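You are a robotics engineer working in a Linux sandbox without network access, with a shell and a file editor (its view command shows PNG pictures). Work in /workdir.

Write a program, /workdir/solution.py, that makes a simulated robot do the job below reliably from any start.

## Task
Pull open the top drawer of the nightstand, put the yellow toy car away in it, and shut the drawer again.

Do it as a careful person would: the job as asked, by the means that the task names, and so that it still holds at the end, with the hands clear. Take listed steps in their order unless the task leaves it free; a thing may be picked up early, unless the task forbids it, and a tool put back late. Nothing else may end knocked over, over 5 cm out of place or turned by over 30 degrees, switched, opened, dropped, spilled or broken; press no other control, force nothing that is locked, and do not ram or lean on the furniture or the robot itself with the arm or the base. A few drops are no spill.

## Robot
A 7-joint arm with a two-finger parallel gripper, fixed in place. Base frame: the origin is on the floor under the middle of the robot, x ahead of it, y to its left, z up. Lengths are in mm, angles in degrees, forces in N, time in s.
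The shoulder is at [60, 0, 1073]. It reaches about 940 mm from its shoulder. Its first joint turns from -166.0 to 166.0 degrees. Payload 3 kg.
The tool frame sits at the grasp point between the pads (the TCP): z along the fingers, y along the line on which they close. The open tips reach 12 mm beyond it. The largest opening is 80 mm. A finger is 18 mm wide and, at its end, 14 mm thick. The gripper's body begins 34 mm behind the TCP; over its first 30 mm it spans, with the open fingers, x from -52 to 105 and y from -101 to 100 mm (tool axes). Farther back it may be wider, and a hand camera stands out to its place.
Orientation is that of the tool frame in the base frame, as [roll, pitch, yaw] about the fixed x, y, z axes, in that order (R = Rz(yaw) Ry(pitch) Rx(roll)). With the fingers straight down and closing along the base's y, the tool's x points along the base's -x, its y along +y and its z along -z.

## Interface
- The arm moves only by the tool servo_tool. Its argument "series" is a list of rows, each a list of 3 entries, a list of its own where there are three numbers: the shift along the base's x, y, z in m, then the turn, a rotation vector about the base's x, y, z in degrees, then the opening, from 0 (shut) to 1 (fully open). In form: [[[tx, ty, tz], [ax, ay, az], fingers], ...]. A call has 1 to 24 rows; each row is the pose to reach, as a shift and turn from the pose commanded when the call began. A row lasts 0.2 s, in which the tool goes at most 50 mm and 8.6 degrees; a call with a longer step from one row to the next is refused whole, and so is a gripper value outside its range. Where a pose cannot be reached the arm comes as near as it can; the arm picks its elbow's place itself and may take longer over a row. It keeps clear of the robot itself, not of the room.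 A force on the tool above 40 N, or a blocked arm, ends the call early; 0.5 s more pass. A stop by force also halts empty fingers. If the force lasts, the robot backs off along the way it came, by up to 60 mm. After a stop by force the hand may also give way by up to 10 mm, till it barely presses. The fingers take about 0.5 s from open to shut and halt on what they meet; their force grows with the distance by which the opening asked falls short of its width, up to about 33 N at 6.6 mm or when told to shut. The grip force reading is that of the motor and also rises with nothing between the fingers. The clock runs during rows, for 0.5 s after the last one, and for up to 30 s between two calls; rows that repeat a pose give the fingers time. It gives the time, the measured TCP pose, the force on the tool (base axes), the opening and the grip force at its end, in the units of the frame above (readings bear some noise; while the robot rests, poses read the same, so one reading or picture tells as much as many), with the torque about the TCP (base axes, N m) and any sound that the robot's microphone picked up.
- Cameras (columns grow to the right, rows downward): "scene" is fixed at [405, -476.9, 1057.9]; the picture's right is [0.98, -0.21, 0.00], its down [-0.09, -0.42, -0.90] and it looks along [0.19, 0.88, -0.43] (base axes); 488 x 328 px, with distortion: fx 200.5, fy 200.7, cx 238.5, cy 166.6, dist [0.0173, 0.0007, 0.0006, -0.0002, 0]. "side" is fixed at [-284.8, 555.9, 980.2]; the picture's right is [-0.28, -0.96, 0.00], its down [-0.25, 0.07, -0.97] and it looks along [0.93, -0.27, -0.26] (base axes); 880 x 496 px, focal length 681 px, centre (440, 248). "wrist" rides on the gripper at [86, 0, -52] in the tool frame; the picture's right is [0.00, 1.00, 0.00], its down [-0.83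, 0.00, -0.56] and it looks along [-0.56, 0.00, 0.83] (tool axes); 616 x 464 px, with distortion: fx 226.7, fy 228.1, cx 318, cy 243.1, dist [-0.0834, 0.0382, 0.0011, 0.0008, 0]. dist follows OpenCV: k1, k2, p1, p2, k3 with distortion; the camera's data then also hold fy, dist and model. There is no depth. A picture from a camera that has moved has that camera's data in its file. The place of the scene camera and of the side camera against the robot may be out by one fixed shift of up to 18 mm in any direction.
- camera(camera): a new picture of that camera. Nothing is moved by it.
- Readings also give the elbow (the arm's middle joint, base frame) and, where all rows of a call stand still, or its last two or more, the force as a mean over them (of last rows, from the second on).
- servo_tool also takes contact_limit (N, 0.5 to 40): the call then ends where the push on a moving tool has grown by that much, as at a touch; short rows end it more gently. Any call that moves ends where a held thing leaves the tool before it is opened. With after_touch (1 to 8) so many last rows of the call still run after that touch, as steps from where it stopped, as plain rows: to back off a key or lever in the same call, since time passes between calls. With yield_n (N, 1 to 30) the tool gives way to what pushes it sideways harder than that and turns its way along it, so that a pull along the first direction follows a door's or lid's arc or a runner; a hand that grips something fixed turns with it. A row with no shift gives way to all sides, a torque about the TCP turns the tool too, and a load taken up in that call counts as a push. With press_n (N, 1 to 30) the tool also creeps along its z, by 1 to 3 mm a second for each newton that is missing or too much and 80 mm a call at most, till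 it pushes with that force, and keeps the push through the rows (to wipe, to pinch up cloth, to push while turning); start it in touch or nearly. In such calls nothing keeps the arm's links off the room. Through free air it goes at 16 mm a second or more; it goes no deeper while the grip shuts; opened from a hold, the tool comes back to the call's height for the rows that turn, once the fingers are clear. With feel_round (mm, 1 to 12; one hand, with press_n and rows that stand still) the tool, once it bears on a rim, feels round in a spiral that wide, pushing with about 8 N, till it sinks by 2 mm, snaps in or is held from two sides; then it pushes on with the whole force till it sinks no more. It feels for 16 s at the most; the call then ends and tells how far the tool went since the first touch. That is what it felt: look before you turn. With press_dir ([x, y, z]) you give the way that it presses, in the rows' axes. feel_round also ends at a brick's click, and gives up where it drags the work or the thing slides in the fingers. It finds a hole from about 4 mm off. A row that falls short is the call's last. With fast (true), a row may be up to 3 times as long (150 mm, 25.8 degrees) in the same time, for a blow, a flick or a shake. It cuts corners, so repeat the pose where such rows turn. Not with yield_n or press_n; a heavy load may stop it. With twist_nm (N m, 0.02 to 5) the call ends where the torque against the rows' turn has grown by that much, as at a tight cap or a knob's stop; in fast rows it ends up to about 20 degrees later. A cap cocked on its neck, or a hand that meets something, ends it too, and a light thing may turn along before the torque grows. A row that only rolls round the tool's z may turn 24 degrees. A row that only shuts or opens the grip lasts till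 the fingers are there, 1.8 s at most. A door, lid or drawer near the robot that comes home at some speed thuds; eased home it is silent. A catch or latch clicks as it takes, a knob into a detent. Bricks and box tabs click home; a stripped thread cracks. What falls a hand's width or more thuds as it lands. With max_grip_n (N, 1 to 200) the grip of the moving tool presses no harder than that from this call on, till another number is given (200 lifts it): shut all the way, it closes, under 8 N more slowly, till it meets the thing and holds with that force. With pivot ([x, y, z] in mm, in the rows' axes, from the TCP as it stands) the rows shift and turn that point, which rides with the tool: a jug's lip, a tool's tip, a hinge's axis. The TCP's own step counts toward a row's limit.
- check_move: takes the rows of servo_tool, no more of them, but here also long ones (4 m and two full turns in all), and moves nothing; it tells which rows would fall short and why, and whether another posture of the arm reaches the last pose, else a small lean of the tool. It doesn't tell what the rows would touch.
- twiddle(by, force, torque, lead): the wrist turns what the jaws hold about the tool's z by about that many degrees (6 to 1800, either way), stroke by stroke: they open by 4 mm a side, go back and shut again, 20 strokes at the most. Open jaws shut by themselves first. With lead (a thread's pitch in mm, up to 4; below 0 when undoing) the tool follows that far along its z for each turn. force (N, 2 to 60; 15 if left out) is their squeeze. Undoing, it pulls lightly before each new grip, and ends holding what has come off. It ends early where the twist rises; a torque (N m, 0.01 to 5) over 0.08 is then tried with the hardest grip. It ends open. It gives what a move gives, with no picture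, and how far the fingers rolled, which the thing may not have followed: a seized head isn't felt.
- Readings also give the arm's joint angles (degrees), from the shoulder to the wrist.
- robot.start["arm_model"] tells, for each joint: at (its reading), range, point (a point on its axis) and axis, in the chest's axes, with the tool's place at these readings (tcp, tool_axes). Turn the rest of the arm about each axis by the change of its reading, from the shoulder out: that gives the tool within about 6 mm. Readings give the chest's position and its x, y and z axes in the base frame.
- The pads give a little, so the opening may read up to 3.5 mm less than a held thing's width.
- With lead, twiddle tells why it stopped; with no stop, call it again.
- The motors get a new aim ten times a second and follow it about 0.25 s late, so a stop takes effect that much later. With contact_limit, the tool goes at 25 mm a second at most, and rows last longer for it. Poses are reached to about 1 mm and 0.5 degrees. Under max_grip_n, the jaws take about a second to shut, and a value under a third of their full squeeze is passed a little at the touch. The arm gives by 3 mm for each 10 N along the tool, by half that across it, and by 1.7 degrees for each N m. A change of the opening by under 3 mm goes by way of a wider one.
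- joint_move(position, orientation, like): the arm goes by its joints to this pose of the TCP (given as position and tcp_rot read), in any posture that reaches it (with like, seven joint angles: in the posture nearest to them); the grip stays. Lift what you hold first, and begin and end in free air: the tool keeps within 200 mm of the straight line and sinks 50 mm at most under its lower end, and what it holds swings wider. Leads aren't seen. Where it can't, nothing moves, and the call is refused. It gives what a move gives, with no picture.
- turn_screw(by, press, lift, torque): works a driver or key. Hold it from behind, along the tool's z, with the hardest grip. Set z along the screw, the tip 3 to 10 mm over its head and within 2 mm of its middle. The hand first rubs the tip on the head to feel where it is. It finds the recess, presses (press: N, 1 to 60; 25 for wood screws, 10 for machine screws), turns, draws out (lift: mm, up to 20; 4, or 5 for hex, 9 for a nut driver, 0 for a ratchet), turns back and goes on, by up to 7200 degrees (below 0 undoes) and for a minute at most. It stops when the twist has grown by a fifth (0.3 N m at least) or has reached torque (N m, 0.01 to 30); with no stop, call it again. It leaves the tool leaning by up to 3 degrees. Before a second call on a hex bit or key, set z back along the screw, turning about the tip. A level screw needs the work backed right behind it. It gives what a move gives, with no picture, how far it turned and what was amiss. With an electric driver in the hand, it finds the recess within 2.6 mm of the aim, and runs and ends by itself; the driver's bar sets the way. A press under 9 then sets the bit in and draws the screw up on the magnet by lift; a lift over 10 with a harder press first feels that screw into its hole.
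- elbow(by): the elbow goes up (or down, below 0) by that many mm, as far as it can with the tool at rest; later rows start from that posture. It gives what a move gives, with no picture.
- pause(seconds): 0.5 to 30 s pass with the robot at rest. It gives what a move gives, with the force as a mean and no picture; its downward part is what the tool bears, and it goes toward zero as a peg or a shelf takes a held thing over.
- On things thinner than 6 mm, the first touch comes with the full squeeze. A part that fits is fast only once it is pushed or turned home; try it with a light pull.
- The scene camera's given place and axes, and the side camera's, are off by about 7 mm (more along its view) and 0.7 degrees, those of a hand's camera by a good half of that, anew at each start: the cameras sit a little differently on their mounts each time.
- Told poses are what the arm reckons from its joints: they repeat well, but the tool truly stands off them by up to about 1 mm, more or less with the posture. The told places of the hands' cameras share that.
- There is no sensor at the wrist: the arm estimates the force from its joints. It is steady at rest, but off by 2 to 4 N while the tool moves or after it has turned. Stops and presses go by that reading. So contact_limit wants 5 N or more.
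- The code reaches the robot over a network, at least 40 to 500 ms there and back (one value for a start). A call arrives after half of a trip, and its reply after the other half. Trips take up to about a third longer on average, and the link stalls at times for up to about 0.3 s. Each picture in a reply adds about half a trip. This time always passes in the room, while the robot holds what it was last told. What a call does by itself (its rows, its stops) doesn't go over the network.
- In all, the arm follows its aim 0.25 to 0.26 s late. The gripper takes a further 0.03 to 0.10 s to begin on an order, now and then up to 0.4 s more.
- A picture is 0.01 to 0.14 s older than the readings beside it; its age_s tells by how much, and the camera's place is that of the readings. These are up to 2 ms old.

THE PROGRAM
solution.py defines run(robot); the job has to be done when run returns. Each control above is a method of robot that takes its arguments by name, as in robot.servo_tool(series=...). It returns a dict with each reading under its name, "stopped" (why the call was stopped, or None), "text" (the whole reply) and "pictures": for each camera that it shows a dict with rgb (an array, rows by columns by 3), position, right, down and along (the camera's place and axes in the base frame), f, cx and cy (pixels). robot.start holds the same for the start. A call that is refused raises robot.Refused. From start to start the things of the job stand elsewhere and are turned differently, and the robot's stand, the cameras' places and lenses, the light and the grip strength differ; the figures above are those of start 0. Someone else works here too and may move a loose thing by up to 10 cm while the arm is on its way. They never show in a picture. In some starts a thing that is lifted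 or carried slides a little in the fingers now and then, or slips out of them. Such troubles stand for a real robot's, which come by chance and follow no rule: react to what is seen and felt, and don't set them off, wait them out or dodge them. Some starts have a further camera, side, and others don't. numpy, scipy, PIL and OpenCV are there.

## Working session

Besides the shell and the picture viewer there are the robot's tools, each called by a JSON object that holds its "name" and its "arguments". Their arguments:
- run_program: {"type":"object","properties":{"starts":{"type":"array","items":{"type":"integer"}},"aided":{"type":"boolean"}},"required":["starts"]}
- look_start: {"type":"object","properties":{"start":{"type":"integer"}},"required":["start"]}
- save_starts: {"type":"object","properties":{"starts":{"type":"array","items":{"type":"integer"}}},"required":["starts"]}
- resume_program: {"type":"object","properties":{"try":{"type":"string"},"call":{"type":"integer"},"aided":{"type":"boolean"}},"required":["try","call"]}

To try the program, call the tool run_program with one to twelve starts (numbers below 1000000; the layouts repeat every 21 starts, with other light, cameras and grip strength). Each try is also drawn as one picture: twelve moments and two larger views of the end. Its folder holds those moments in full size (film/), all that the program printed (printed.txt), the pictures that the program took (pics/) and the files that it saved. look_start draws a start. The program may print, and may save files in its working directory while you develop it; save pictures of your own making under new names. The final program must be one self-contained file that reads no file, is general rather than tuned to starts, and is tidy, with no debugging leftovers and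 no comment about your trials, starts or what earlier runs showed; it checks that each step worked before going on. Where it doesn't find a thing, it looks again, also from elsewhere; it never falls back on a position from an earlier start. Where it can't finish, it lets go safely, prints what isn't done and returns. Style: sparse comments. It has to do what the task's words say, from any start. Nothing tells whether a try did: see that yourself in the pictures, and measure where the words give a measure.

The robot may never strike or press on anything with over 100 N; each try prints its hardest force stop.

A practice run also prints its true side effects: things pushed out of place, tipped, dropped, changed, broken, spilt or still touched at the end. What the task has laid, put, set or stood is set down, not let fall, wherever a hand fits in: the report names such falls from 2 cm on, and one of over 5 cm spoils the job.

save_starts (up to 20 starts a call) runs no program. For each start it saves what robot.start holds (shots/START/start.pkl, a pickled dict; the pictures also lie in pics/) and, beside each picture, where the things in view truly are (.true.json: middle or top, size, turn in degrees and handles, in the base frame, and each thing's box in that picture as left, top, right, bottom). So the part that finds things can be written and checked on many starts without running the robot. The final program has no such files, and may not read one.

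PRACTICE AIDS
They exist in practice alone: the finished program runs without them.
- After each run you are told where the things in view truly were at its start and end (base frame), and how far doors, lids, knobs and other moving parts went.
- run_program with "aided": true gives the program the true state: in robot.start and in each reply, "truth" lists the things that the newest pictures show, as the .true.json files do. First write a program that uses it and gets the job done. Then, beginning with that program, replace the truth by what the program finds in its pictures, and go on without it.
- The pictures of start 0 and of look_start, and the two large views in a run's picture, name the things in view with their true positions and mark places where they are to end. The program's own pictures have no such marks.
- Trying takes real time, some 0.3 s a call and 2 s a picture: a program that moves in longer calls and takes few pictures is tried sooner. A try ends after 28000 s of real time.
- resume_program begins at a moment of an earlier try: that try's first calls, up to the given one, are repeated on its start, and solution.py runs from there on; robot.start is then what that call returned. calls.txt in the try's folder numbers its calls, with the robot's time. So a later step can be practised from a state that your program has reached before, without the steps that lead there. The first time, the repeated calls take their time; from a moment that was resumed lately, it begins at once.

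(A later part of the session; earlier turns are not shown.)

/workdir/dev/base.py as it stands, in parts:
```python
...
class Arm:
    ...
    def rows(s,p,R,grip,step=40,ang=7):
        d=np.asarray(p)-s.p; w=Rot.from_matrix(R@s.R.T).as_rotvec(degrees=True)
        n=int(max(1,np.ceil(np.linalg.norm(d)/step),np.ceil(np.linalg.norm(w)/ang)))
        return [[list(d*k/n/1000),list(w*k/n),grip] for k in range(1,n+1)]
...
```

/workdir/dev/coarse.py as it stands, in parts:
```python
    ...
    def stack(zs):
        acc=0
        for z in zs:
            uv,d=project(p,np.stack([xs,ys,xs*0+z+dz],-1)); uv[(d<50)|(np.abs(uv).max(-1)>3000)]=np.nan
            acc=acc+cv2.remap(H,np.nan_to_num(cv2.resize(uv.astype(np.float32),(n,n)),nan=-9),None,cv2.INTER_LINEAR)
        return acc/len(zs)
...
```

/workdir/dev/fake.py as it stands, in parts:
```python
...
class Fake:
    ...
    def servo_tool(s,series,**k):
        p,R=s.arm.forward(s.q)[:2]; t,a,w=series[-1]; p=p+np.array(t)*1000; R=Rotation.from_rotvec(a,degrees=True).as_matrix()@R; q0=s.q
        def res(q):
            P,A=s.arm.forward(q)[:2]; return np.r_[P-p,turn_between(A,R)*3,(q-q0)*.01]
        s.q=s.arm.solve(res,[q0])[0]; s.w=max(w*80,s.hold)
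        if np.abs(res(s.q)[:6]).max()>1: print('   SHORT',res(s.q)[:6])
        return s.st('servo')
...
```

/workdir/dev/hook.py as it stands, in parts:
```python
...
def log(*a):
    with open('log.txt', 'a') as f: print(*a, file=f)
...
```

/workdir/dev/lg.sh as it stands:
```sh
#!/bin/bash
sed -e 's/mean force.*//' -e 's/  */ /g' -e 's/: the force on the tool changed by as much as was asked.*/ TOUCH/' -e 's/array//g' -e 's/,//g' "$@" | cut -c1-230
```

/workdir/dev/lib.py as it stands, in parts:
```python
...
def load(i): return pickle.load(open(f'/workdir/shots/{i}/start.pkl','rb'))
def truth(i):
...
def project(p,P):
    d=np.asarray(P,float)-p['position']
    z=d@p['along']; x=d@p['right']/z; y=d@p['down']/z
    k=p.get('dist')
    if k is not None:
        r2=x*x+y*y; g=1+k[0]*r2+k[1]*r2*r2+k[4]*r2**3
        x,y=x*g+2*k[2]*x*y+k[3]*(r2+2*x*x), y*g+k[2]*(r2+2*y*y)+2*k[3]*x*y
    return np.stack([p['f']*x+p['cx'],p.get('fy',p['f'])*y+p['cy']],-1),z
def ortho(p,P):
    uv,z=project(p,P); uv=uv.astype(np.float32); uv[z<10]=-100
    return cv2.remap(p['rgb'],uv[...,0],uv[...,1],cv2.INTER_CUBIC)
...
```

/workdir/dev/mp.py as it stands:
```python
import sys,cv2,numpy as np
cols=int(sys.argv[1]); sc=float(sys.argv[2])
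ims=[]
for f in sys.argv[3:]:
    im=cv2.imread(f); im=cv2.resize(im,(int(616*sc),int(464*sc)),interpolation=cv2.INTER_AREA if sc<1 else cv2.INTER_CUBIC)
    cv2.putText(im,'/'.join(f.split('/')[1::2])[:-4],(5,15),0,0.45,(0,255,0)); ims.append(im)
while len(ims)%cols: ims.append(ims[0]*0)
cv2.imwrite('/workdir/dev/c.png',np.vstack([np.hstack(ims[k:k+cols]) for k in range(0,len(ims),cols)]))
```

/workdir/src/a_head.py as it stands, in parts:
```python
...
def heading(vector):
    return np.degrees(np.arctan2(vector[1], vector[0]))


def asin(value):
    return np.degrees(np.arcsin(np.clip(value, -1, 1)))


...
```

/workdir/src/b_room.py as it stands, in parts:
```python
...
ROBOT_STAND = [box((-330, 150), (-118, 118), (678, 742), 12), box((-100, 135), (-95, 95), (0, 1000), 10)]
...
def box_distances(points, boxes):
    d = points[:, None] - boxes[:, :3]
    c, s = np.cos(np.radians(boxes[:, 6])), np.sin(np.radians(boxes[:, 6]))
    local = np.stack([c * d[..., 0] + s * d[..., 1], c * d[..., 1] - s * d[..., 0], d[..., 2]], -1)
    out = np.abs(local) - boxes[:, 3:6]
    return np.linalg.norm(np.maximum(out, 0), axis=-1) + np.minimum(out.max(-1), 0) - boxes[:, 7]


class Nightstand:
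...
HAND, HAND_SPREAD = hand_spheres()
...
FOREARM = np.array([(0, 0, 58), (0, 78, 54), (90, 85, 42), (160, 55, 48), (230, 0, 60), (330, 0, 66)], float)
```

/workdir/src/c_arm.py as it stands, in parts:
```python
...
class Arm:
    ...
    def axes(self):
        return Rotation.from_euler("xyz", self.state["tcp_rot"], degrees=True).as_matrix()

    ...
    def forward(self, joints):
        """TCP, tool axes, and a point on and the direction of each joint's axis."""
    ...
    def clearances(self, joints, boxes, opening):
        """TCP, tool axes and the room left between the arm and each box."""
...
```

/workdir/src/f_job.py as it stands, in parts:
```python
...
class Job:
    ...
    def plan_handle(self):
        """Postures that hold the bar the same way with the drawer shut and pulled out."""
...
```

{"name": "run_program", "arguments": {"starts": [49], "aided": true}}

```text
start 49: the program ran to its end; ended at 114 s after 59 calls; force stops 0; side effects: none; picture: runs/010_start49/film.png
truly, at the start (base frame, mm): top nightstand drawer middle [867.0, -29.0, 523.0], slid to -0.0 (shut 0.0, open 250.0); toy car middle [863.0, -272.0, 703.0], turned -107.0 degrees; front wheel middle [796.0, -103.0, 742.0], turned to 0.0 degrees (shut 0.0, open 360.0); front wheel middle [838.0, -73.0, 821.0], turned to -0.0 degrees (shut 0.0, open 360.0); toy car middle [806.0, -122.0, 747.0], turned 118.0 degrees; toy car middle [851.0, -57.0, 826.0], turned -128.0 degrees; rear wheel middle [816.0, -140.0, 742.0], turned to 0.0 degrees (shut 0.0, open 360.0); rear wheel middle [864.0, -40.0, 821.0], turned to -0.0 degrees (shut 0.0, open 360.0); wooden lid middle [914.0, -32.0, 806.0], turned -65.0 degrees; wooden box middle [914.0, -32.0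, 768.0], turned -65.0 degrees; big book middle [899.0, -62.0, 713.0], turned -65.0 degrees; rear wheel middle [869.0, -252.0, 697.0], turned to 0.0 degrees (shut 0.0, open 360.0); baseball cap middle [886.0, 144.0, 799.0], turned -155.0 degrees; front wheel middle [857.0, -292.0, 697.0], turned to 0.0 degrees (shut 0.0, open 360.0)
truly, at the end (base frame, mm): top nightstand drawer middle [867.0, -29.0, 523.0], slid to -0.0 (shut 0.0, open 250.0); toy car middle [864.0, -272.0, 703.0], turned -113.0 degrees; front wheel middle [855.0, -291.0, 697.0], turned to -12.1 degrees (shut 0.0, open 360.0); rear wheel middle [872.0, -253.0, 697.0], turned to -27.8 degrees (shut 0.0, open 360.0); rear wheel middle [816.0, -140.0, 742.0], turned to 0.0 degrees (shut 0.0, open 360.0); toy car middle [806.0, -122.0, 747.0], turned 118.0 degrees; front wheel middle [796.0, -103.0, 742.0], turned to 0.0 degrees (shut 0.0, open 360.0); front wheel middle [838.0, -73.0, 821.0], turned to -0.0 degrees (shut 0.0, open 360.0); big book middle [899.0, -62.0, 713.0], turned -65.0 degrees; toy car middle [851.0, -57.0, 826.0], turned -128.0 degrees; wooden clock middle [1066.0, -222.0, 791.0], turned -90.0 degrees; wooden box middle [914.0, -32.0, 768.0], turned -65.0 degrees; wooden lid middle [914.0, -32.0, 806.0], turned -65.0 degrees; baseball cap middle [886.0, 144.0, 799.0], turned -155.0 degrees
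truly, parts that move: top nightstand drawer slides from 0 (shut) to 250 (open) mm: -0 at the start, -0 to -0 on the way, -0 at the end; front wheel turns from 0 (shut) to 360 (open) degrees: 0 at the start, 0 to 0 on the way, 0 at the end; front wheel turns from 0 (shut) to 360 (open) degrees: -0 at the start, -0 to -0 on the way, -0 at the end; rear wheel turns from 0 (shut) to 360 (open) degrees: 0 at the start, 0 to 0 on the way, 0 at the end; rear wheel turns from 0 (shut) to 360 (open) degrees: -0 at the start, -0 to -0 on the way, -0 at the end; rear wheel turns from 0 (shut) to 360 (open) degrees: 0 at the start, 0 to 0 on the way, 0 at the end; front wheel turns from 0 (shut) to 360 (open) degrees: 0 at the start, 0 to 0 on the way, 0 at the end; rear wheel turns from 0 (shut) to 360 (open) degrees: -0 at the start, -0 to -0 on the way, -0 at the end
```

```bash
cd /workdir; dev/lg.sh runs/010_start49/log.txt | grep -B1 -A6 "== pre" | sed -e 's/\] \[[-0-9 ]*\] F/] F/' -e 's/ w 80.*//' | awk 'NR%9!=6 && NR%9!=7'
```

```text
servo 19.0 [825.1 -296.4 718.8] F [0.6 -0.9 0.0]
== preload 0.8 -1
servo 20.0 [824.9 -296.4 717.8] F [0.6 -0.6 -0.7]
servo 24.3 [774.8 -291.4 718.0] F [0.6 -0.3 -1.4]
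shot 2 wrist [879.0 -228.0 703.0] -113.0 0 -0.0
shot 3 wrist [879.0 -228.0 703.0] -113.0 0 -0.0
--
servo 36.6 [836.5 -239.5 725.4] F [0.3 0.8 -0.3]
== preload 0.8 1
servo 37.7 [836.3 -239.4 725.5] F [-0.2 1.6 2.0] w 79.9 0.1 
servo 41.8 [820.0 -283.7 725.4] F [1.3 1.3 1.8] w 79.9 0.1 
shot 4 wrist [863.0 -271.0 703.0] -113.0 1 -0.0
shot 5 wrist [863.0 -271.0 703.0] -113.0 0 -0.0
--
servo 53.5 [822.7 -289.5 725.1] F [1.6 0.3 -1.2]
== preload 1.5 -1
servo 54.5 [822.8 -289.6 725.4] F [1.4 -0.2 2.8]
servo 58.8 [773.1 -285.8 725.4] F [2.4 -0.8 2.4]
shot 6 wrist [815.0 -267.0 703.0] -113.0 0 -0.0
shot 7 wrist [814.0 -267.0 703.0] -113.0 0 -0.0
--
servo 70.2 [772.0 -282.9 725.6] F [0.5 0.7 1.7]
== preload 1.5 1
servo 71.2 [772.4 -282.6 725.3] F [-0.2 1.1 3.7] w 79.9 0.1 
servo 75.5 [821.1 -287.7 725.5] F [-0.9 -0.6 4.1] w 79.7 0.0 
shot 8 wrist [864.0 -272.0 703.0] -113.0 1 -0.0
shot 9 wrist [864.0 -271.0 703.0] -113.0 0 -0.0
--
servo 87.4 [825.2 -294.0 725.2] F [0.4 0.6 -1.0]
== preload 2.5 -1
servo 88.5 [825.7 -293.5 725.1] F [-0.2 1.1 3.2] w 79.9 0.0 
servo 92.9 [775.4 -289.5 725.0] F [2.5 -0.1 1.9]
shot 10 wrist [815.0 -267.0 703.0] -113.0 0 -0.0
shot 11 wrist [813.0 -267.0 703.0] -113.0 0 -0.0
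--
servo 104.4 [772.6 -284.5 725.3] F [-0.6 -0.7 1.2]
== preload 2.5 1
servo 105.4 [772.4 -284.5 724.9] F [-1.2 1.4 5.9] w 79.9 0.1 
servo 109.7 [822.1 -289.0 725.2] F [-2.1 1.3 6.5] w 79.7 0.0 
shot 12 wrist [864.0 -271.0 703.0] -113.0 1 -0.0
shot 13 wrist [864.0 -272.0 703.0] -113.0 0 -0.0
```

```bash
cd /workdir; head -11 runs/010_start49/calls.txt; dev/lg.sh runs/010_start49/log.txt | sed -n '4,10p'; cp solution.py /tmp/e6sol.py; cat > solution.py <<'E'
def run(robot):
    r=robot.camera(camera='wrist')
    print([t['centre'] for t in r['truth'] if t['name']=='toy car'])
E
```

```text
1 1.6 s joint_move
2 4.7 s joint_move
3 7.9 s joint_move
4 8.2 s camera
5 12.0 s joint_move
6 13.9 s joint_move
7 15.7 s servo_tool
8 19.0 s servo_tool
9 20.0 s servo_tool
10 24.3 s servo_tool
11 24.6 s camera
shot 1 wrist [863.0 -272.0 703.0] -107.0 0 -0.0
joint 12.0 [797.0 -263.9 814.8] [ -19 53 -1 84 -14 22 -146] F [-2.0 -1.6 -0.6] w 80.1 0.1 
joint 13.9 [825.4 -296.4 754.8] [ -20 72 0 55 -20 40 -125] F [-1.6 -1.2 1.1] w 80.1 0.0 
servo 15.7 [825.2 -296.7 730.0] [ -20 76 0 51 -20 40 -125] F [-1.8 -0.8 0.2] w 80.1 0.1 
servo 19.0 [825.1 -296.4 718.8] [ -20 78 0 49 -20 40 -125] F [0.6 -0.9 0.0] w 80.1 0.1 
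== preload 0.8 -1
servo 20.0 [824.9 -296.4 717.8] [ -20 78 0 49 -20 40 -125] F [0.6 -0.6 -0.7] w 80.1 0.1 
```

{"name": "resume_program", "arguments": {"try": "runs/010_start49", "call": 7, "aided": true}}

```text
start 49: the program ran to its end; ended at 16 s after 1 calls; force stops 0; side effects: none; picture: runs/011_start49/film.png
truly, at the start (base frame, mm): top nightstand drawer middle [867.0, -29.0, 523.0], slid to -0.0 (shut 0.0, open 250.0); toy car middle [863.0, -272.0, 703.0], turned -107.0 degrees; front wheel middle [796.0, -103.0, 742.0], turned to 0.0 degrees (shut 0.0, open 360.0); front wheel middle [838.0, -73.0, 821.0], turned to -0.0 degrees (shut 0.0, open 360.0); toy car middle [806.0, -122.0, 747.0], turned 118.0 degrees; toy car middle [851.0, -57.0, 826.0], turned -128.0 degrees; rear wheel middle [816.0, -140.0, 742.0], turned to 0.0 degrees (shut 0.0, open 360.0); rear wheel middle [864.0, -40.0, 821.0], turned to -0.0 degrees (shut 0.0, open 360.0); wooden lid middle [914.0, -32.0, 806.0], turned -65.0 degrees; wooden box middle [914.0, -32.0, 768.0], turned -65.0 degrees; big book middle [899.0, -62.0, 713.0], turned -65.0 degrees; rear wheel middle [869.0, -252.0, 697.0], turned to 0.0 degrees (shut 0.0, open 360.0); baseball cap middle [886.0, 144.0, 799.0], turned -155.0 degrees; front wheel middle [857.0, -292.0, 697.0], turned to 0.0 degrees (shut 0.0, open 360.0)
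truly, at the end (base frame, mm): top nightstand drawer middle [867.0, -29.0, 523.0], slid to -0.0 (shut 0.0, open 250.0); toy car middle [879.0, -228.0, 703.0], turned -113.0 degrees; front wheel middle [871.0, -247.0, 697.0], turned to -446.9 degrees (shut 0.0, open 360.0); rear wheel middle [887.0, -208.0, 697.0], turned to -465.3 degrees (shut 0.0, open 360.0); rear wheel middle [816.0, -140.0, 742.0], turned to 0.0 degrees (shut 0.0, open 360.0); toy car middle [806.0, -122.0, 747.0], turned 118.0 degrees; front wheel middle [796.0, -103.0, 742.0], turned to 0.0 degrees (shut 0.0, open 360.0); front wheel middle [838.0, -73.0, 821.0], turned to -0.0 degrees (shut 0.0, open 360.0); big book middle [899.0, -62.0, 713.0], turned -65.0 degrees; toy car middle [851.0, -57.0, 826.0], turned -128.0 degrees; wooden clock middle [1066.0, -222.0, 791.0], turned -90.0 degrees; wooden box middle [914.0, -32.0, 768.0], turned -65.0 degrees; wooden lid middle [914.0, -32.0, 806.0], turned -65.0 degrees; baseball cap middle [886.0, 144.0, 799.0], turned -155.0 degrees
truly, parts that move: top nightstand drawer slides from 0 (shut) to 250 (open) mm: -0 at the start, -0 to -0 on the way, -0 at the end; front wheel turns from 0 (shut) to 360 (open) degrees: 0 at the start, 0 to 0 on the way, 0 at the end; front wheel turns from 0 (shut) to 360 (open) degrees: -0 at the start, -0 to -0 on the way, -0 at the end; rear wheel turns from 0 (shut) to 360 (open) degrees: 0 at the start, 0 to 0 on the way, 0 at the end; rear wheel turns from 0 (shut) to 360 (open) degrees: -0 at the start, -0 to -0 on the way, -0 at the end; rear wheel turns from 0 (shut) to 360 (open) degrees: 0 at the start, 0 to 0 on the way, 0 at the end; front wheel turns from 0 (shut) to 360 (open) degrees: 0 at the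 start, 0 to 0 on the way, 0 at the end; rear wheel turns from 0 (shut) to 360 (open) degrees: -0 at the start, -0 to -0 on the way, -0 at the end
[[879.0, -228.0, 703.0], [806.0, -122.0, 747.0], [851.0, -57.0, 826.0]]
```

{"name": "resume_program", "arguments": {"try": "runs/010_start49", "call": 5, "aided": true}}

```text
start 49: the program ran to its end; ended at 13 s after 1 calls; force stops 0; side effects: none; picture: runs/012_start49/film.png
truly, at the start (base frame, mm): top nightstand drawer middle [867.0, -29.0, 523.0], slid to -0.0 (shut 0.0, open 250.0); toy car middle [863.0, -272.0, 703.0], turned -107.0 degrees; front wheel middle [796.0, -103.0, 742.0], turned to 0.0 degrees (shut 0.0, open 360.0); front wheel middle [838.0, -73.0, 821.0], turned to -0.0 degrees (shut 0.0, open 360.0); toy car middle [806.0, -122.0, 747.0], turned 118.0 degrees; toy car middle [851.0, -57.0, 826.0], turned -128.0 degrees; rear wheel middle [816.0, -140.0, 742.0], turned to 0.0 degrees (shut 0.0, open 360.0); rear wheel middle [864.0, -40.0, 821.0], turned to -0.0 degrees (shut 0.0, open 360.0); wooden lid middle [914.0, -32.0, 806.0], turned -65.0 degrees; wooden box middle [914.0, -32.0, 768.0], turned -65.0 degrees; big book middle [899.0, -62.0, 713.0], turned -65.0 degrees; rear wheel middle [869.0, -252.0, 697.0], turned to 0.0 degrees (shut 0.0, open 360.0); baseball cap middle [886.0, 144.0, 799.0], turned -155.0 degrees; front wheel middle [857.0, -292.0, 697.0], turned to 0.0 degrees (shut 0.0, open 360.0)
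truly, at the end (base frame, mm): top nightstand drawer middle [867.0, -29.0, 523.0], slid to -0.0 (shut 0.0, open 250.0); toy car middle [863.0, -272.0, 703.0], turned -107.0 degrees; front wheel middle [857.0, -292.0, 697.0], turned to 0.0 degrees (shut 0.0, open 360.0); rear wheel middle [869.0, -252.0, 697.0], turned to 0.0 degrees (shut 0.0, open 360.0); rear wheel middle [816.0, -140.0, 742.0], turned to 0.0 degrees (shut 0.0, open 360.0); toy car middle [806.0, -122.0, 747.0], turned 118.0 degrees; front wheel middle [796.0, -103.0, 742.0], turned to 0.0 degrees (shut 0.0, open 360.0); front wheel middle [838.0, -73.0, 821.0], turned to -0.0 degrees (shut 0.0, open 360.0); toy car middle [851.0, -57.0, 826.0], turned -128.0 degrees; big book middle [899.0, -62.0, 713.0], turned -65.0 degrees; wooden lid middle [914.0, -32.0, 806.0], turned -65.0 degrees; wooden box middle [914.0, -32.0, 768.0], turned -65.0 degrees; wooden clock middle [1066.0, -222.0, 791.0], turned -90.0 degrees; baseball cap middle [886.0, 144.0, 799.0], turned -155.0 degrees
truly, parts that move: top nightstand drawer slides from 0 (shut) to 250 (open) mm: -0 at the start, -0 to -0 on the way, -0 at the end; front wheel turns from 0 (shut) to 360 (open) degrees: 0 at the start, 0 to 0 on the way, 0 at the end; front wheel turns from 0 (shut) to 360 (open) degrees: -0 at the start, -0 to -0 on the way, -0 at the end; rear wheel turns from 0 (shut) to 360 (open) degrees: 0 at the start, 0 to 0 on the way, 0 at the end; rear wheel turns from 0 (shut) to 360 (open) degrees: -0 at the start, -0 to -0 on the way, -0 at the end; rear wheel turns from 0 (shut) to 360 (open) degrees: 0 at the start, 0 to 0 on the way, 0 at the end; front wheel turns from 0 (shut) to 360 (open) degrees: 0 at the start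, 0 to 0 on the way, 0 at the end; rear wheel turns from 0 (shut) to 360 (open) degrees: -0 at the start, -0 to -0 on the way, -0 at the end
[[863.0, -272.0, 703.0], [806.0, -122.0, 747.0], [851.0, -57.0, 826.0]]
```

```bash
cd /workdir; cat > solution.py <<'E'
def run(robot):
    for k in range(3):
        s=robot.servo_tool(series=[[[.007*i/3,-.008*i/3,-.015*i/3],[0,0,0],1] for i in (1,2,3)])
        r=robot.camera(camera='wrist')
        print(r['t'],s['position'],[t['centre'] for t in r['truth'] if t['name']=='toy car'][:1])
E
```

```text
(no output)
```

{"name": "resume_program", "arguments": {"try": "runs/010_start49", "call": 5, "aided": true}}

```text
start 49: the program crashed; ended at 14 s after 2 calls; force stops 0; side effects: none; picture: runs/013_start49/film.png
truly, at the start (base frame, mm): top nightstand drawer middle [867.0, -29.0, 523.0], slid to -0.0 (shut 0.0, open 250.0); toy car middle [863.0, -272.0, 703.0], turned -107.0 degrees; front wheel middle [796.0, -103.0, 742.0], turned to 0.0 degrees (shut 0.0, open 360.0); front wheel middle [838.0, -73.0, 821.0], turned to -0.0 degrees (shut 0.0, open 360.0); toy car middle [806.0, -122.0, 747.0], turned 118.0 degrees; toy car middle [851.0, -57.0, 826.0], turned -128.0 degrees; rear wheel middle [816.0, -140.0, 742.0], turned to 0.0 degrees (shut 0.0, open 360.0); rear wheel middle [864.0, -40.0, 821.0], turned to -0.0 degrees (shut 0.0, open 360.0); wooden lid middle [914.0, -32.0, 806.0], turned -65.0 degrees; wooden box middle [914.0, -32.0, 768.0], turned -65.0 degrees; big book middle [899.0, -62.0, 713.0], turned -65.0 degrees; rear wheel middle [869.0, -252.0, 697.0], turned to 0.0 degrees (shut 0.0, open 360.0); baseball cap middle [886.0, 144.0, 799.0], turned -155.0 degrees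; front wheel middle [857.0, -292.0, 697.0], turned to 0.0 degrees (shut 0.0, open 360.0)
truly, at the end (base frame, mm): top nightstand drawer middle [867.0, -29.0, 523.0], slid to -0.0 (shut 0.0, open 250.0); toy car middle [863.0, -272.0, 703.0], turned -107.0 degrees; front wheel middle [857.0, -292.0, 697.0], turned to 0.0 degrees (shut 0.0, open 360.0); rear wheel middle [869.0, -252.0, 697.0], turned to 0.0 degrees (shut 0.0, open 360.0); rear wheel middle [816.0, -140.0, 742.0], turned to 0.0 degrees (shut 0.0, open 360.0); toy car middle [806.0, -122.0, 747.0], turned 118.0 degrees; front wheel middle [796.0, -103.0, 742.0], turned to 0.0 degrees (shut 0.0, open 360.0); front wheel middle [838.0, -73.0, 821.0], turned to -0.0 degrees (shut 0.0, open 360.0); toy car middle [851.0, -57.0, 826.0], turned -128.0 degrees; big book middle [899.0, -62.0, 713.0], turned -65.0 degrees; wooden lid middle [914.0, -32.0, 806.0], turned -65.0 degrees; wooden box middle [914.0, -32.0, 768.0], turned -65.0 degrees; wooden clock middle [1066.0, -222.0, 791.0], turned -90.0 degrees; baseball cap middle [886.0, 144.0, 799.0], turned -155.0 degrees
truly, parts that move: top nightstand drawer slides from 0 (shut) to 250 (open) mm: -0 at the start, -0 to -0 on the way, -0 at the end; front wheel turns from 0 (shut) to 360 (open) degrees: 0 at the start, 0 to 0 on the way, 0 at the end; front wheel turns from 0 (shut) to 360 (open) degrees: -0 at the start, -0 to -0 on the way, -0 at the end; rear wheel turns from 0 (shut) to 360 (open) degrees: 0 at the start, 0 to 0 on the way, 0 at the end; rear wheel turns from 0 (shut) to 360 (open) degrees: -0 at the start, -0 to -0 on the way, -0 at the end; rear wheel turns from 0 (shut) to 360 (open) degrees: 0 at the start, 0 to 0 on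 the way, 0 at the end; front wheel turns from 0 (shut) to 360 (open) degrees: 0 at the start, 0 to 0 on the way, 0 at the end; rear wheel turns from 0 (shut) to 360 (open) degrees: -0 at the start, -0 to -0 on the way, -0 at the end
Traceback (most recent call last):
  File "solution.py", line 5, in run
    print(r['t'],s['position'],[t['centre'] for t in r['truth'] if t['name']=='toy car'][:1])
          ~^^^^^
KeyError: 't'
```

```bash
cd /workdir; sed -i "s/r\['t'\]/s['t']/" solution.py
```

```text
(no output)
```

{"name": "resume_program", "arguments": {"try": "runs/010_start49", "call": 5, "aided": true}}

```text
start 49: the program ran to its end; ended at 18 s after 6 calls; force stops 0; side effects: none; picture: runs/014_start49/film.png
truly, at the start (base frame, mm): top nightstand drawer middle [867.0, -29.0, 523.0], slid to -0.0 (shut 0.0, open 250.0); toy car middle [863.0, -272.0, 703.0], turned -107.0 degrees; front wheel middle [796.0, -103.0, 742.0], turned to 0.0 degrees (shut 0.0, open 360.0); front wheel middle [838.0, -73.0, 821.0], turned to -0.0 degrees (shut 0.0, open 360.0); toy car middle [806.0, -122.0, 747.0], turned 118.0 degrees; toy car middle [851.0, -57.0, 826.0], turned -128.0 degrees; rear wheel middle [816.0, -140.0, 742.0], turned to 0.0 degrees (shut 0.0, open 360.0); rear wheel middle [864.0, -40.0, 821.0], turned to -0.0 degrees (shut 0.0, open 360.0); wooden lid middle [914.0, -32.0, 806.0], turned -65.0 degrees; wooden box middle [914.0, -32.0, 768.0], turned -65.0 degrees; big book middle [899.0, -62.0, 713.0], turned -65.0 degrees; rear wheel middle [869.0, -252.0, 697.0], turned to 0.0 degrees (shut 0.0, open 360.0); baseball cap middle [886.0, 144.0, 799.0], turned -155.0 degrees; front wheel middle [857.0,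 -292.0, 697.0], turned to 0.0 degrees (shut 0.0, open 360.0)
truly, at the end (base frame, mm): top nightstand drawer middle [867.0, -29.0, 523.0], slid to -0.0 (shut 0.0, open 250.0); toy car middle [879.0, -228.0, 703.0], turned -113.0 degrees; front wheel middle [871.0, -247.0, 697.0], turned to -446.9 degrees (shut 0.0, open 360.0); rear wheel middle [887.0, -208.0, 697.0], turned to -465.3 degrees (shut 0.0, open 360.0); rear wheel middle [816.0, -140.0, 742.0], turned to 0.0 degrees (shut 0.0, open 360.0); toy car middle [806.0, -122.0, 747.0], turned 118.0 degrees; front wheel middle [796.0, -103.0, 742.0], turned to 0.0 degrees (shut 0.0, open 360.0); front wheel middle [838.0, -73.0, 821.0], turned to -0.0 degrees (shut 0.0, open 360.0); toy car middle [851.0, -57.0, 826.0], turned -128.0 degrees; big book middle [899.0, -62.0, 713.0], turned -65.0 degrees; wooden clock middle [1066.0, -222.0, 791.0], turned -90.0 degrees; wooden box middle [914.0, -32.0, 768.0], turned -65.0 degrees; wooden lid middle [914.0, -32.0, 806.0], turned -65.0 degrees; baseball cap middle [886.0, 144.0, 799.0], turned -155.0 degrees
truly, parts that move: top nightstand drawer slides from 0 (shut) to 250 (open) mm: -0 at the start, -0 to -0 on the way, -0 at the end; front wheel turns from 0 (shut) to 360 (open) degrees: 0 at the start, 0 to 0 on the way, 0 at the end; front wheel turns from 0 (shut) to 360 (open) degrees: -0 at the start, -0 to -0 on the way, -0 at the end; rear wheel turns from 0 (shut) to 360 (open) degrees: 0 at the start, 0 to 0 on the way, 0 at the end; rear wheel turns from 0 (shut) to 360 (open) degrees: -0 at the start, -0 to -0 on the way, -0 at the end; rear wheel turns from 0 (shut) to 360 (open) degrees: 0 at the start, 0 to 0 on the way, 0 at the end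; front wheel turns from 0 (shut) to 360 (open) degrees: 0 at the start, 0 to 0 on the way, 0 at the end; rear wheel turns from 0 (shut) to 360 (open) degrees: -0 at the start, -0 to -0 on the way, -0 at the end
13.5 [804.2, -271.7, 799.5] [[863.0, -272.0, 703.0]]
15.4 [810.9, -279.9, 784.7] [[863.0, -272.0, 703.0]]
17.4 [818.1, -288.0, 769.7] [[879.0, -228.0, 703.0]]
```

```bash
cd /workdir; cat > dev/body.py <<'E'
import sys,re; sys.path.insert(0,'dev')
from fake import *
a=Fake(0).arm; rows=[]
for f in glob.glob('runs/*/log.txt'):
    for l in open(f):
        m=re.match(r'(joint|servo) \S+ \[(.*?)\] \[(.*?)\]',l)
        if m:
            q=np.array(m[3].split(),float); tcp,axes,pts,piv=a.forward(q)
            C=np.vstack([HAND[:,:3]@axes.T+tcp,pts[5]-FOREARM[:,:1]*piv[4]+FOREARM[:,1:2]*piv[5]]); r=np.r_[HAND[:,3],FOREARM[:,2]]
            d=box_distances(C,np.array(ROBOT_STAND))-r[:,None]; k=d.min(1).argmin()
            rows.append((d.min(),f[5:16],q,d.min(0),C[k],r[k],'BODY' if 'body' in l else ''))
for r in sorted(rows,key=lambda r:r[0])[:7]: print(*r[1:])
for i in range(21):
    h,yaw,c=lib.truth(i); r=Fake(i); j=Job(r); j.stand=Nightstand(h[0],h[1],np.degrees(yaw)); j.plan_handle(); g=j.handle_grip; R=j.arm.forward(g[0])[1]
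    print(i,h[:2],round(np.degrees(yaw)),g[0],g[1],j.arm.clearances(g[1],np.array(ROBOT_STAND),40)[2],'az %.0f pitch %.0f'%(heading(R[:,2])-j.stand.yaw,-asin(R[2,2])))
E
OMP_NUM_THREADS=1 python3 dev/body.py | sed -e 's/\. */ /g' -e 's/  */ /g'
```

```text
009_start49 [ -22 84 -7 123 134 109 -102 ] [31 7 ] [ 200 -128 565 ] 56 0 
008_start1/ [ 26 83 7 123 -134 108 102 ] [ 7 11 ] [222 76 669 ] 54 0 
008_start1/ [ 43 83 -1 121 -121 96 109 ] [9 9 ] [225 89 673 ] 54 0 
009_start59 [ 43 83 -1 121 -123 97 -71 ] [12 9 ] [196 139 566 ] 56 0 
009_start46 [ 26 83 7 123 -137 109 101 ] [11 12 ] [226 75 668 ] 54 0 
009_start59 [ 28 83 6 122 -134 107 -78 ] [13 16 ] [228 79 667 ] 54 0 
009_start49 [ -37 83 0 121 122 98 -109 ] [42 14 ] [ 206 -132 566 ] 56 0 
0 [555 514 ] 45 [ 56 92 -7 67 -157 62 -93 ] [ 61 81 -0 121 -152 103 -81 ] [26 32 ] az -11 pitch 6
1 [706 71 ] 0 [ 22 87 -8 82 -143 72 -92 ] [ 45 83 -2 121 -121 95 -70 ] [16 15 ] az -15 pitch 5
2 [756 21 ] 0 [ 12 90 -7 73 -157 66 -91 ] [ 19 82 -0 122 -150 105 -79 ] [64 46 ] az -10 pitch 6
3 [555 585 ] 45 [ 52 98 -3 46 -163 41 -98 ] [ 67 75 -5 119 -156 86 -81 ] [70 81 ] az -5 pitch 14
4 [706 71 ] 0 [ 22 87 -8 82 -143 72 -92 ] [ 45 83 -2 121 -121 95 -70 ] [16 15 ] az -15 pitch 5
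5 [ 479 -520 ] -45 [-62 87 6 81 156 70 -90 ] [ -77 82 0 124 140 103 -105 ] [42 20 ] az 7 pitch 7
6 [661 337 ] 45 [ 23 88 2 75 156 66 -85 ] [ -2 79 -0 119 134 95 -103 ] [111 98 ] az 0 pitch 8
7 [706 -29 ] 0 [-11 87 0 83 147 77 -83 ] [ -36 83 0 121 123 99 -108 ] [45 15 ] az 21 pitch 5
8 [756 21 ] 0 [ 12 90 -7 73 -157 66 89 ] [ 19 82 -0 122 -150 105 101 ] [64 46 ] az -10 pitch 6
9 [661 125 ] 45 [ -3 84 2 87 131 75 95 ] [-36 79 -1 109 100 85 82 ] [143 151 ] az -0 pitch 8
10 [706 21 ] 0 [ 11 87 0 83 -147 77 -97 ] [ 34 83 0 121 -123 99 -72 ] [18 15 ] az -22 pitch 5
11 [756 21 ] 0 [ 12 90 -7 73 -157 66 89 ] [ 19 82 -0 122 -150 105 101 ] [64 46 ] az -10 pitch 6
12 [661 196 ] 45 [ 6 84 2 86 140 74 -85 ] [ -27 79 -1 114 109 87 -102 ] [117 113 ] az 0 pitch 8
13 [706 71 ] 0 [ 15 86 -1 83 -149 75 84 ] [ 41 83 -0 121 -124 98 108 ] [16 15 ] az -15 pitch 5
14 [ 514 -555 ] -45 [-59 92 6 66 157 61 94 ] [-70 80 0 120 147 100 80 ] [70 56 ] az 7 pitch 7
15 [806 -29 ] 0 [-10 97 7 54 157 54 -85 ] [-15 80 0 118 156 99 -96 ] [111 95 ] az 9 pitch 7
16 [661 196 ] 45 [ 6 84 2 86 140 73 -86 ] [ -26 79 -1 114 110 88 -102 ] [117 113 ] az 0 pitch 8
17 [706 71 ] 0 [ 19 87 -4 83 -146 73 86 ] [ 42 83 -1 121 -123 97 108 ] [16 15 ] az -15 pitch 5
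18 [706 71 ] 0 [ 22 87 -8 82 -143 72 -92 ] [ 44 83 -2 121 -122 95 -71 ] [16 15 ] az -15 pitch 5
19 [555 514 ] 45 [ 56 92 -7 67 -157 62 87 ] [ 61 81 -0 121 -152 103 99 ] [26 33 ] az -11 pitch 6
20 [519 620 ] 45 [ 53 98 -1 45 -163 38 80 ] [ 69 73 -3 119 -156 82 97 ] [79 95 ] az -2 pitch 17
```

```bash
cd /workdir; sed -i -e 's/^for r in sorted(rows.*/for r in [r for r in rows if "start42" in r[1] and r[0]<80]: print(*r[1:])/' -e '/^for i in range(21)/,$d' dev/body.py; python3 dev/body.py; ls runs/009_start42/film; python3 dev/mp.py 3 0.8 $(ls runs/009_start42/film/* | sed -n '4p;12p') shots/0/pics/*side.png; python3 - <<'E'
import pickle; s=pickle.load(open('shots/0/start.pkl','rb')); print(list(s), list(s['arm_model']))
E
```

```text
009_start42 [  71.   82.   -7.  116. -146.   94.  -75.] [57. 55.] [184. 206. 568.] 56.0 
009_start42 [  71.   82.   -7.  116. -146.   94.  -75.] [57. 55.] [184. 206. 568.] 56.0 
009_start42 [  72.   82.   -6.  118. -144.   96.  -75.] [39. 42.] [233. 182. 671.] 54.0 BODY
009_start42 [  61.   58.   -4.  132.  -99.   44. -114.] [50. 67.] [214. 200. 793.] 54.0 
009_start42 [  50.   36.   -3.  145.  -58.   -8. -150.] [126.  80.] [210. 218. 895.] 54.0 
009_start42 [  59.   62.   -3.  130. -108.   62.  -96.] [40. 64.] [224. 187. 773.] 54.0 
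00_0s.png
01_14s.png
02_29s.png
03_45s.png
04_58s.png
05_73s.png
06_93s.png
07_106s.png
08_119s.png
09_137s.png
10_152s.png
11_165s.png
['stopped', 'text', 't', 'position', 'tcp_rot', 'wrist_force', 'wrist_torque', 'width', 'grip_force', 'joint angles', 'elbow', 'chest position', 'chest axes', 'pictures', 'arm_model'] ['at', 'range', 'point', 'axis', 'slides', 'tcp', 'tool_axes']
```

View /workdir/dev/c.png

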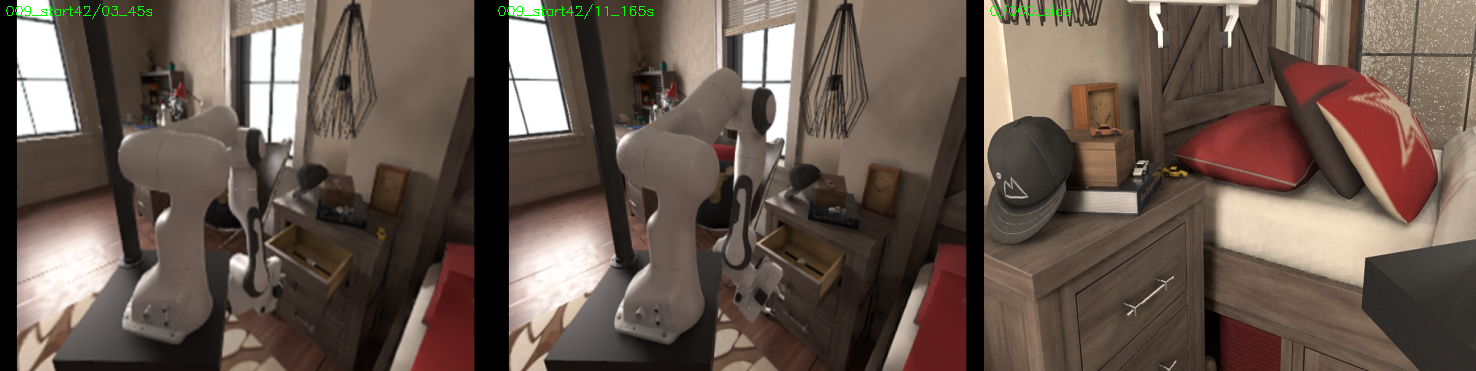

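```bash
cd /workdir; python3 dev/mp.py 6 0.42 $(ls runs/00[3-9]*/film/00_* | grep -v 006_ | head -18)
```

```text
(no output)
```

View /workdir/dev/c.png

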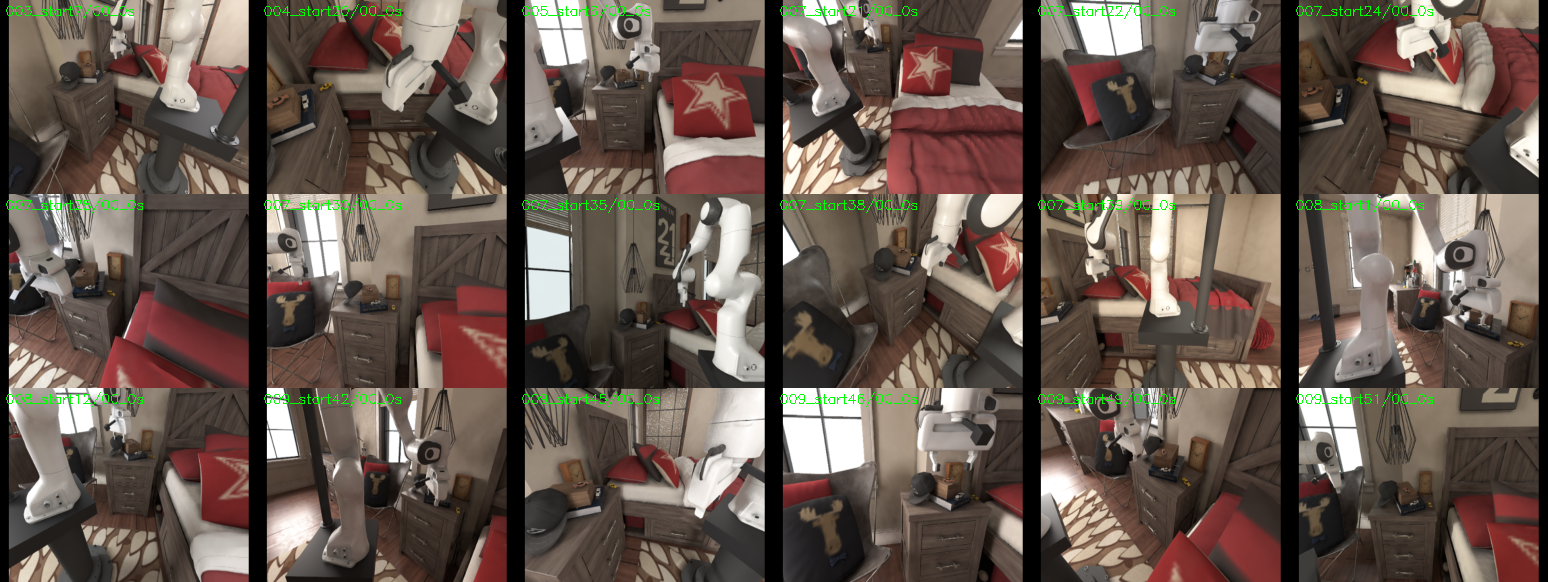

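```bash
cd /workdir; cat > dev/plate.py <<'E'
import sys; sys.path.insert(0,'dev')
from lib import *
xs,ys=np.meshgrid(np.arange(300,-400,-2.),np.arange(350,-350,-2.),indexing='ij'); P=np.stack([xs,ys,xs*0+740],-1); c=[]
for i in range(40):
    for n,p in load(i)['pictures'].items():
        uv,z=project(p,np.array([[150,150,740],[150,-150,740.]])); h,w=p['rgb'].shape[:2]
        if (z>0).all() and (uv>10).all() and (uv<[w-10,h-10]).all() and n!='wrist': c.append(((p['position'][2]-740)/np.linalg.norm(p['position']-[100,0,740]),i,n,p))
ims=[]
for _,i,n,p in sorted(c,key=lambda t:-t[0])[:4]:
    im=cv2.convertScaleAbs(ortho(p,P)[:,:,::-1].copy(),alpha=1.5)
    for x in range(-300,301,100):
        for y in range(-300,301,100): cv2.circle(im,((350-y)//2,(300-x)//2),2,(0,255,0) if x or y else (0,0,255),-1)
    cv2.putText(im,f'{i} {n}',(5,15),0,.5,(0,255,255)); ims.append(im)
cv2.imwrite('dev/c.png',np.hstack(ims))
E
python3 dev/plate.py
```

```text
(no output)
```

View /workdir/dev/c.png

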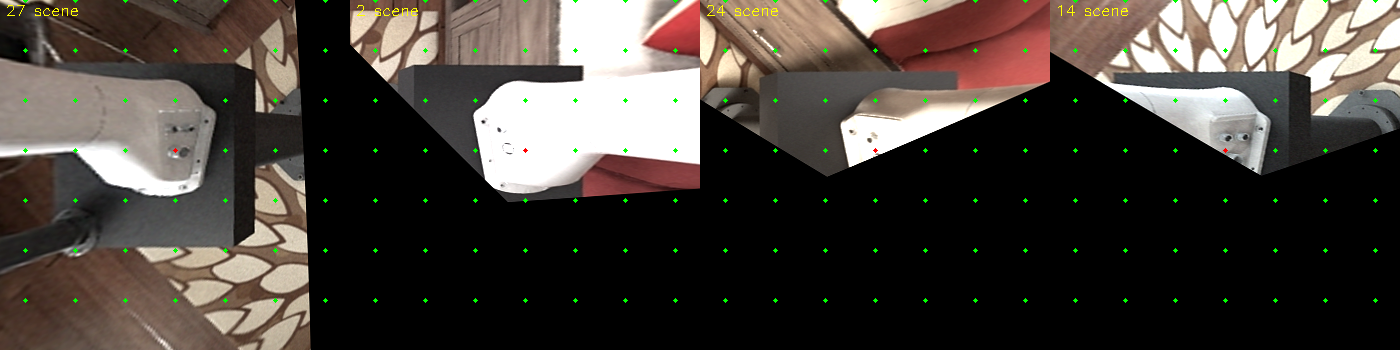

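```bash
cd /workdir; for d in 008_start1 009_start45 009_start49 009_start51 009_start59; do echo $d; dev/lg.sh runs/$d/log.txt | tail -8 | head -4 | sed -e 's/\] \[[-0-9 ]*\] F/] F/'; done; dev/lg.sh runs/009_start45/log.txt | grep -A14 "held thing" | grep -E "^shot|##" | cut -c1-90
```

```text
008_start1
servo 113.7 [471.4 69.0 541.0] F [-1.8 -0.1 -0.4] w 10.4 27.2 
servo 119.1 [681.5 69.4 540.6] F [-1.3 -1.6 -1.3] w 10.4 27.1 
servo 119.9 [690.3 69.4 540.7] F [-0.3 -2.8 0.8] w 10.4 27.0 
servo 123.1 [705.0 69.3 540.6] F [-13.6 -2.5 1.4] w 10.4 26.9 heard: thud
009_start45
servo 156.2 [400.3 407.4 542.4] F [-3.1 -3.7 -0.9] w 10.2 26.1 
servo 161.7 [554.4 561.7 542.3] F [1.9 -3.1 -1.6] w 10.2 25.9 
servo 163.9 [562.7 570.1 542.6] F [1.4 -5.1 -3.1] w 10.2 25.9 
servo 168.3 [563.6 570.9 542.1] F [-12.3 -18.3 4.5] w 10.2 25.8 
009_start49
servo 204.2 [472.4 -28.9 541.6] F [-4.9 2.0 2.3] w 10.4 28.3 
servo 209.7 [691.5 -28.6 541.6] F [-1.5 0.4 -1.1] w 10.4 27.8 
servo 212.0 [703.2 -28.7 541.7] F [-2.9 0.4 1.0] w 10.4 28.2 
servo 216.4 [706.4 -28.7 541.6] F [-11.4 -0.8 6.5] w 10.4 28.2 
009_start51
servo 150.4 [499.8 -39.6 541.1] F [-2.6 -0.5 1.7] w 10.2 32.8 
servo 155.6 [653.5 114.5 541.1] F [1.3 -4.6 0.7] w 10.2 33.4 
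servo 157.6 [661.9 122.9 541.1] F [0.0 -5.1 0.1] w 10.2 33.3 
servo 161.8 [664.5 125.2 541.1] F [-5.4 -10.0 3.7] w 10.2 33.1 heard: thud
009_start59
servo 178.5 [473.2 71.2 541.1] F [-5.5 1.8 0.3] w 10.3 23.4 
servo 183.9 [692.2 71.3 541.1] F [-4.7 3.2 0.9] w 10.3 23.2 
servo 185.8 [703.6 71.4 540.9] F [-5.7 1.2 0.7] w 10.3 22.9 
servo 190.0 [706.1 71.5 541.1] F [-16.2 -1.4 1.7] w 10.3 22.7 
shot 9 wrist [701.0 506.0 703.0] -156.0 0 242.1
## car_in_drawer None
shot 10 wrist [701.0 506.0 703.0] -156.0 0 242.1
## car_on_top (([ 47.3 -157.7 701. ]) -199 'err along/across' ([-1.2 -1.6]) 2)
## plan_grasp (([ 37. 73. -1. 67. -25. 8. -149.]) 1.7)
shot 11 wrist [701.0 506.0 703.0] -156.0 0 242.1
## car_on_top (([ 47.3 -157.9 701. ]) -200 'err along/across' ([-1.2 -1.3]) 2)
## plan_grasp (([ 37. 73. -1. 67. -28. 7. -145.]) 1.8)
shot 12 wrist [701.0 506.0 703.0] -156.0 0 242.1
```

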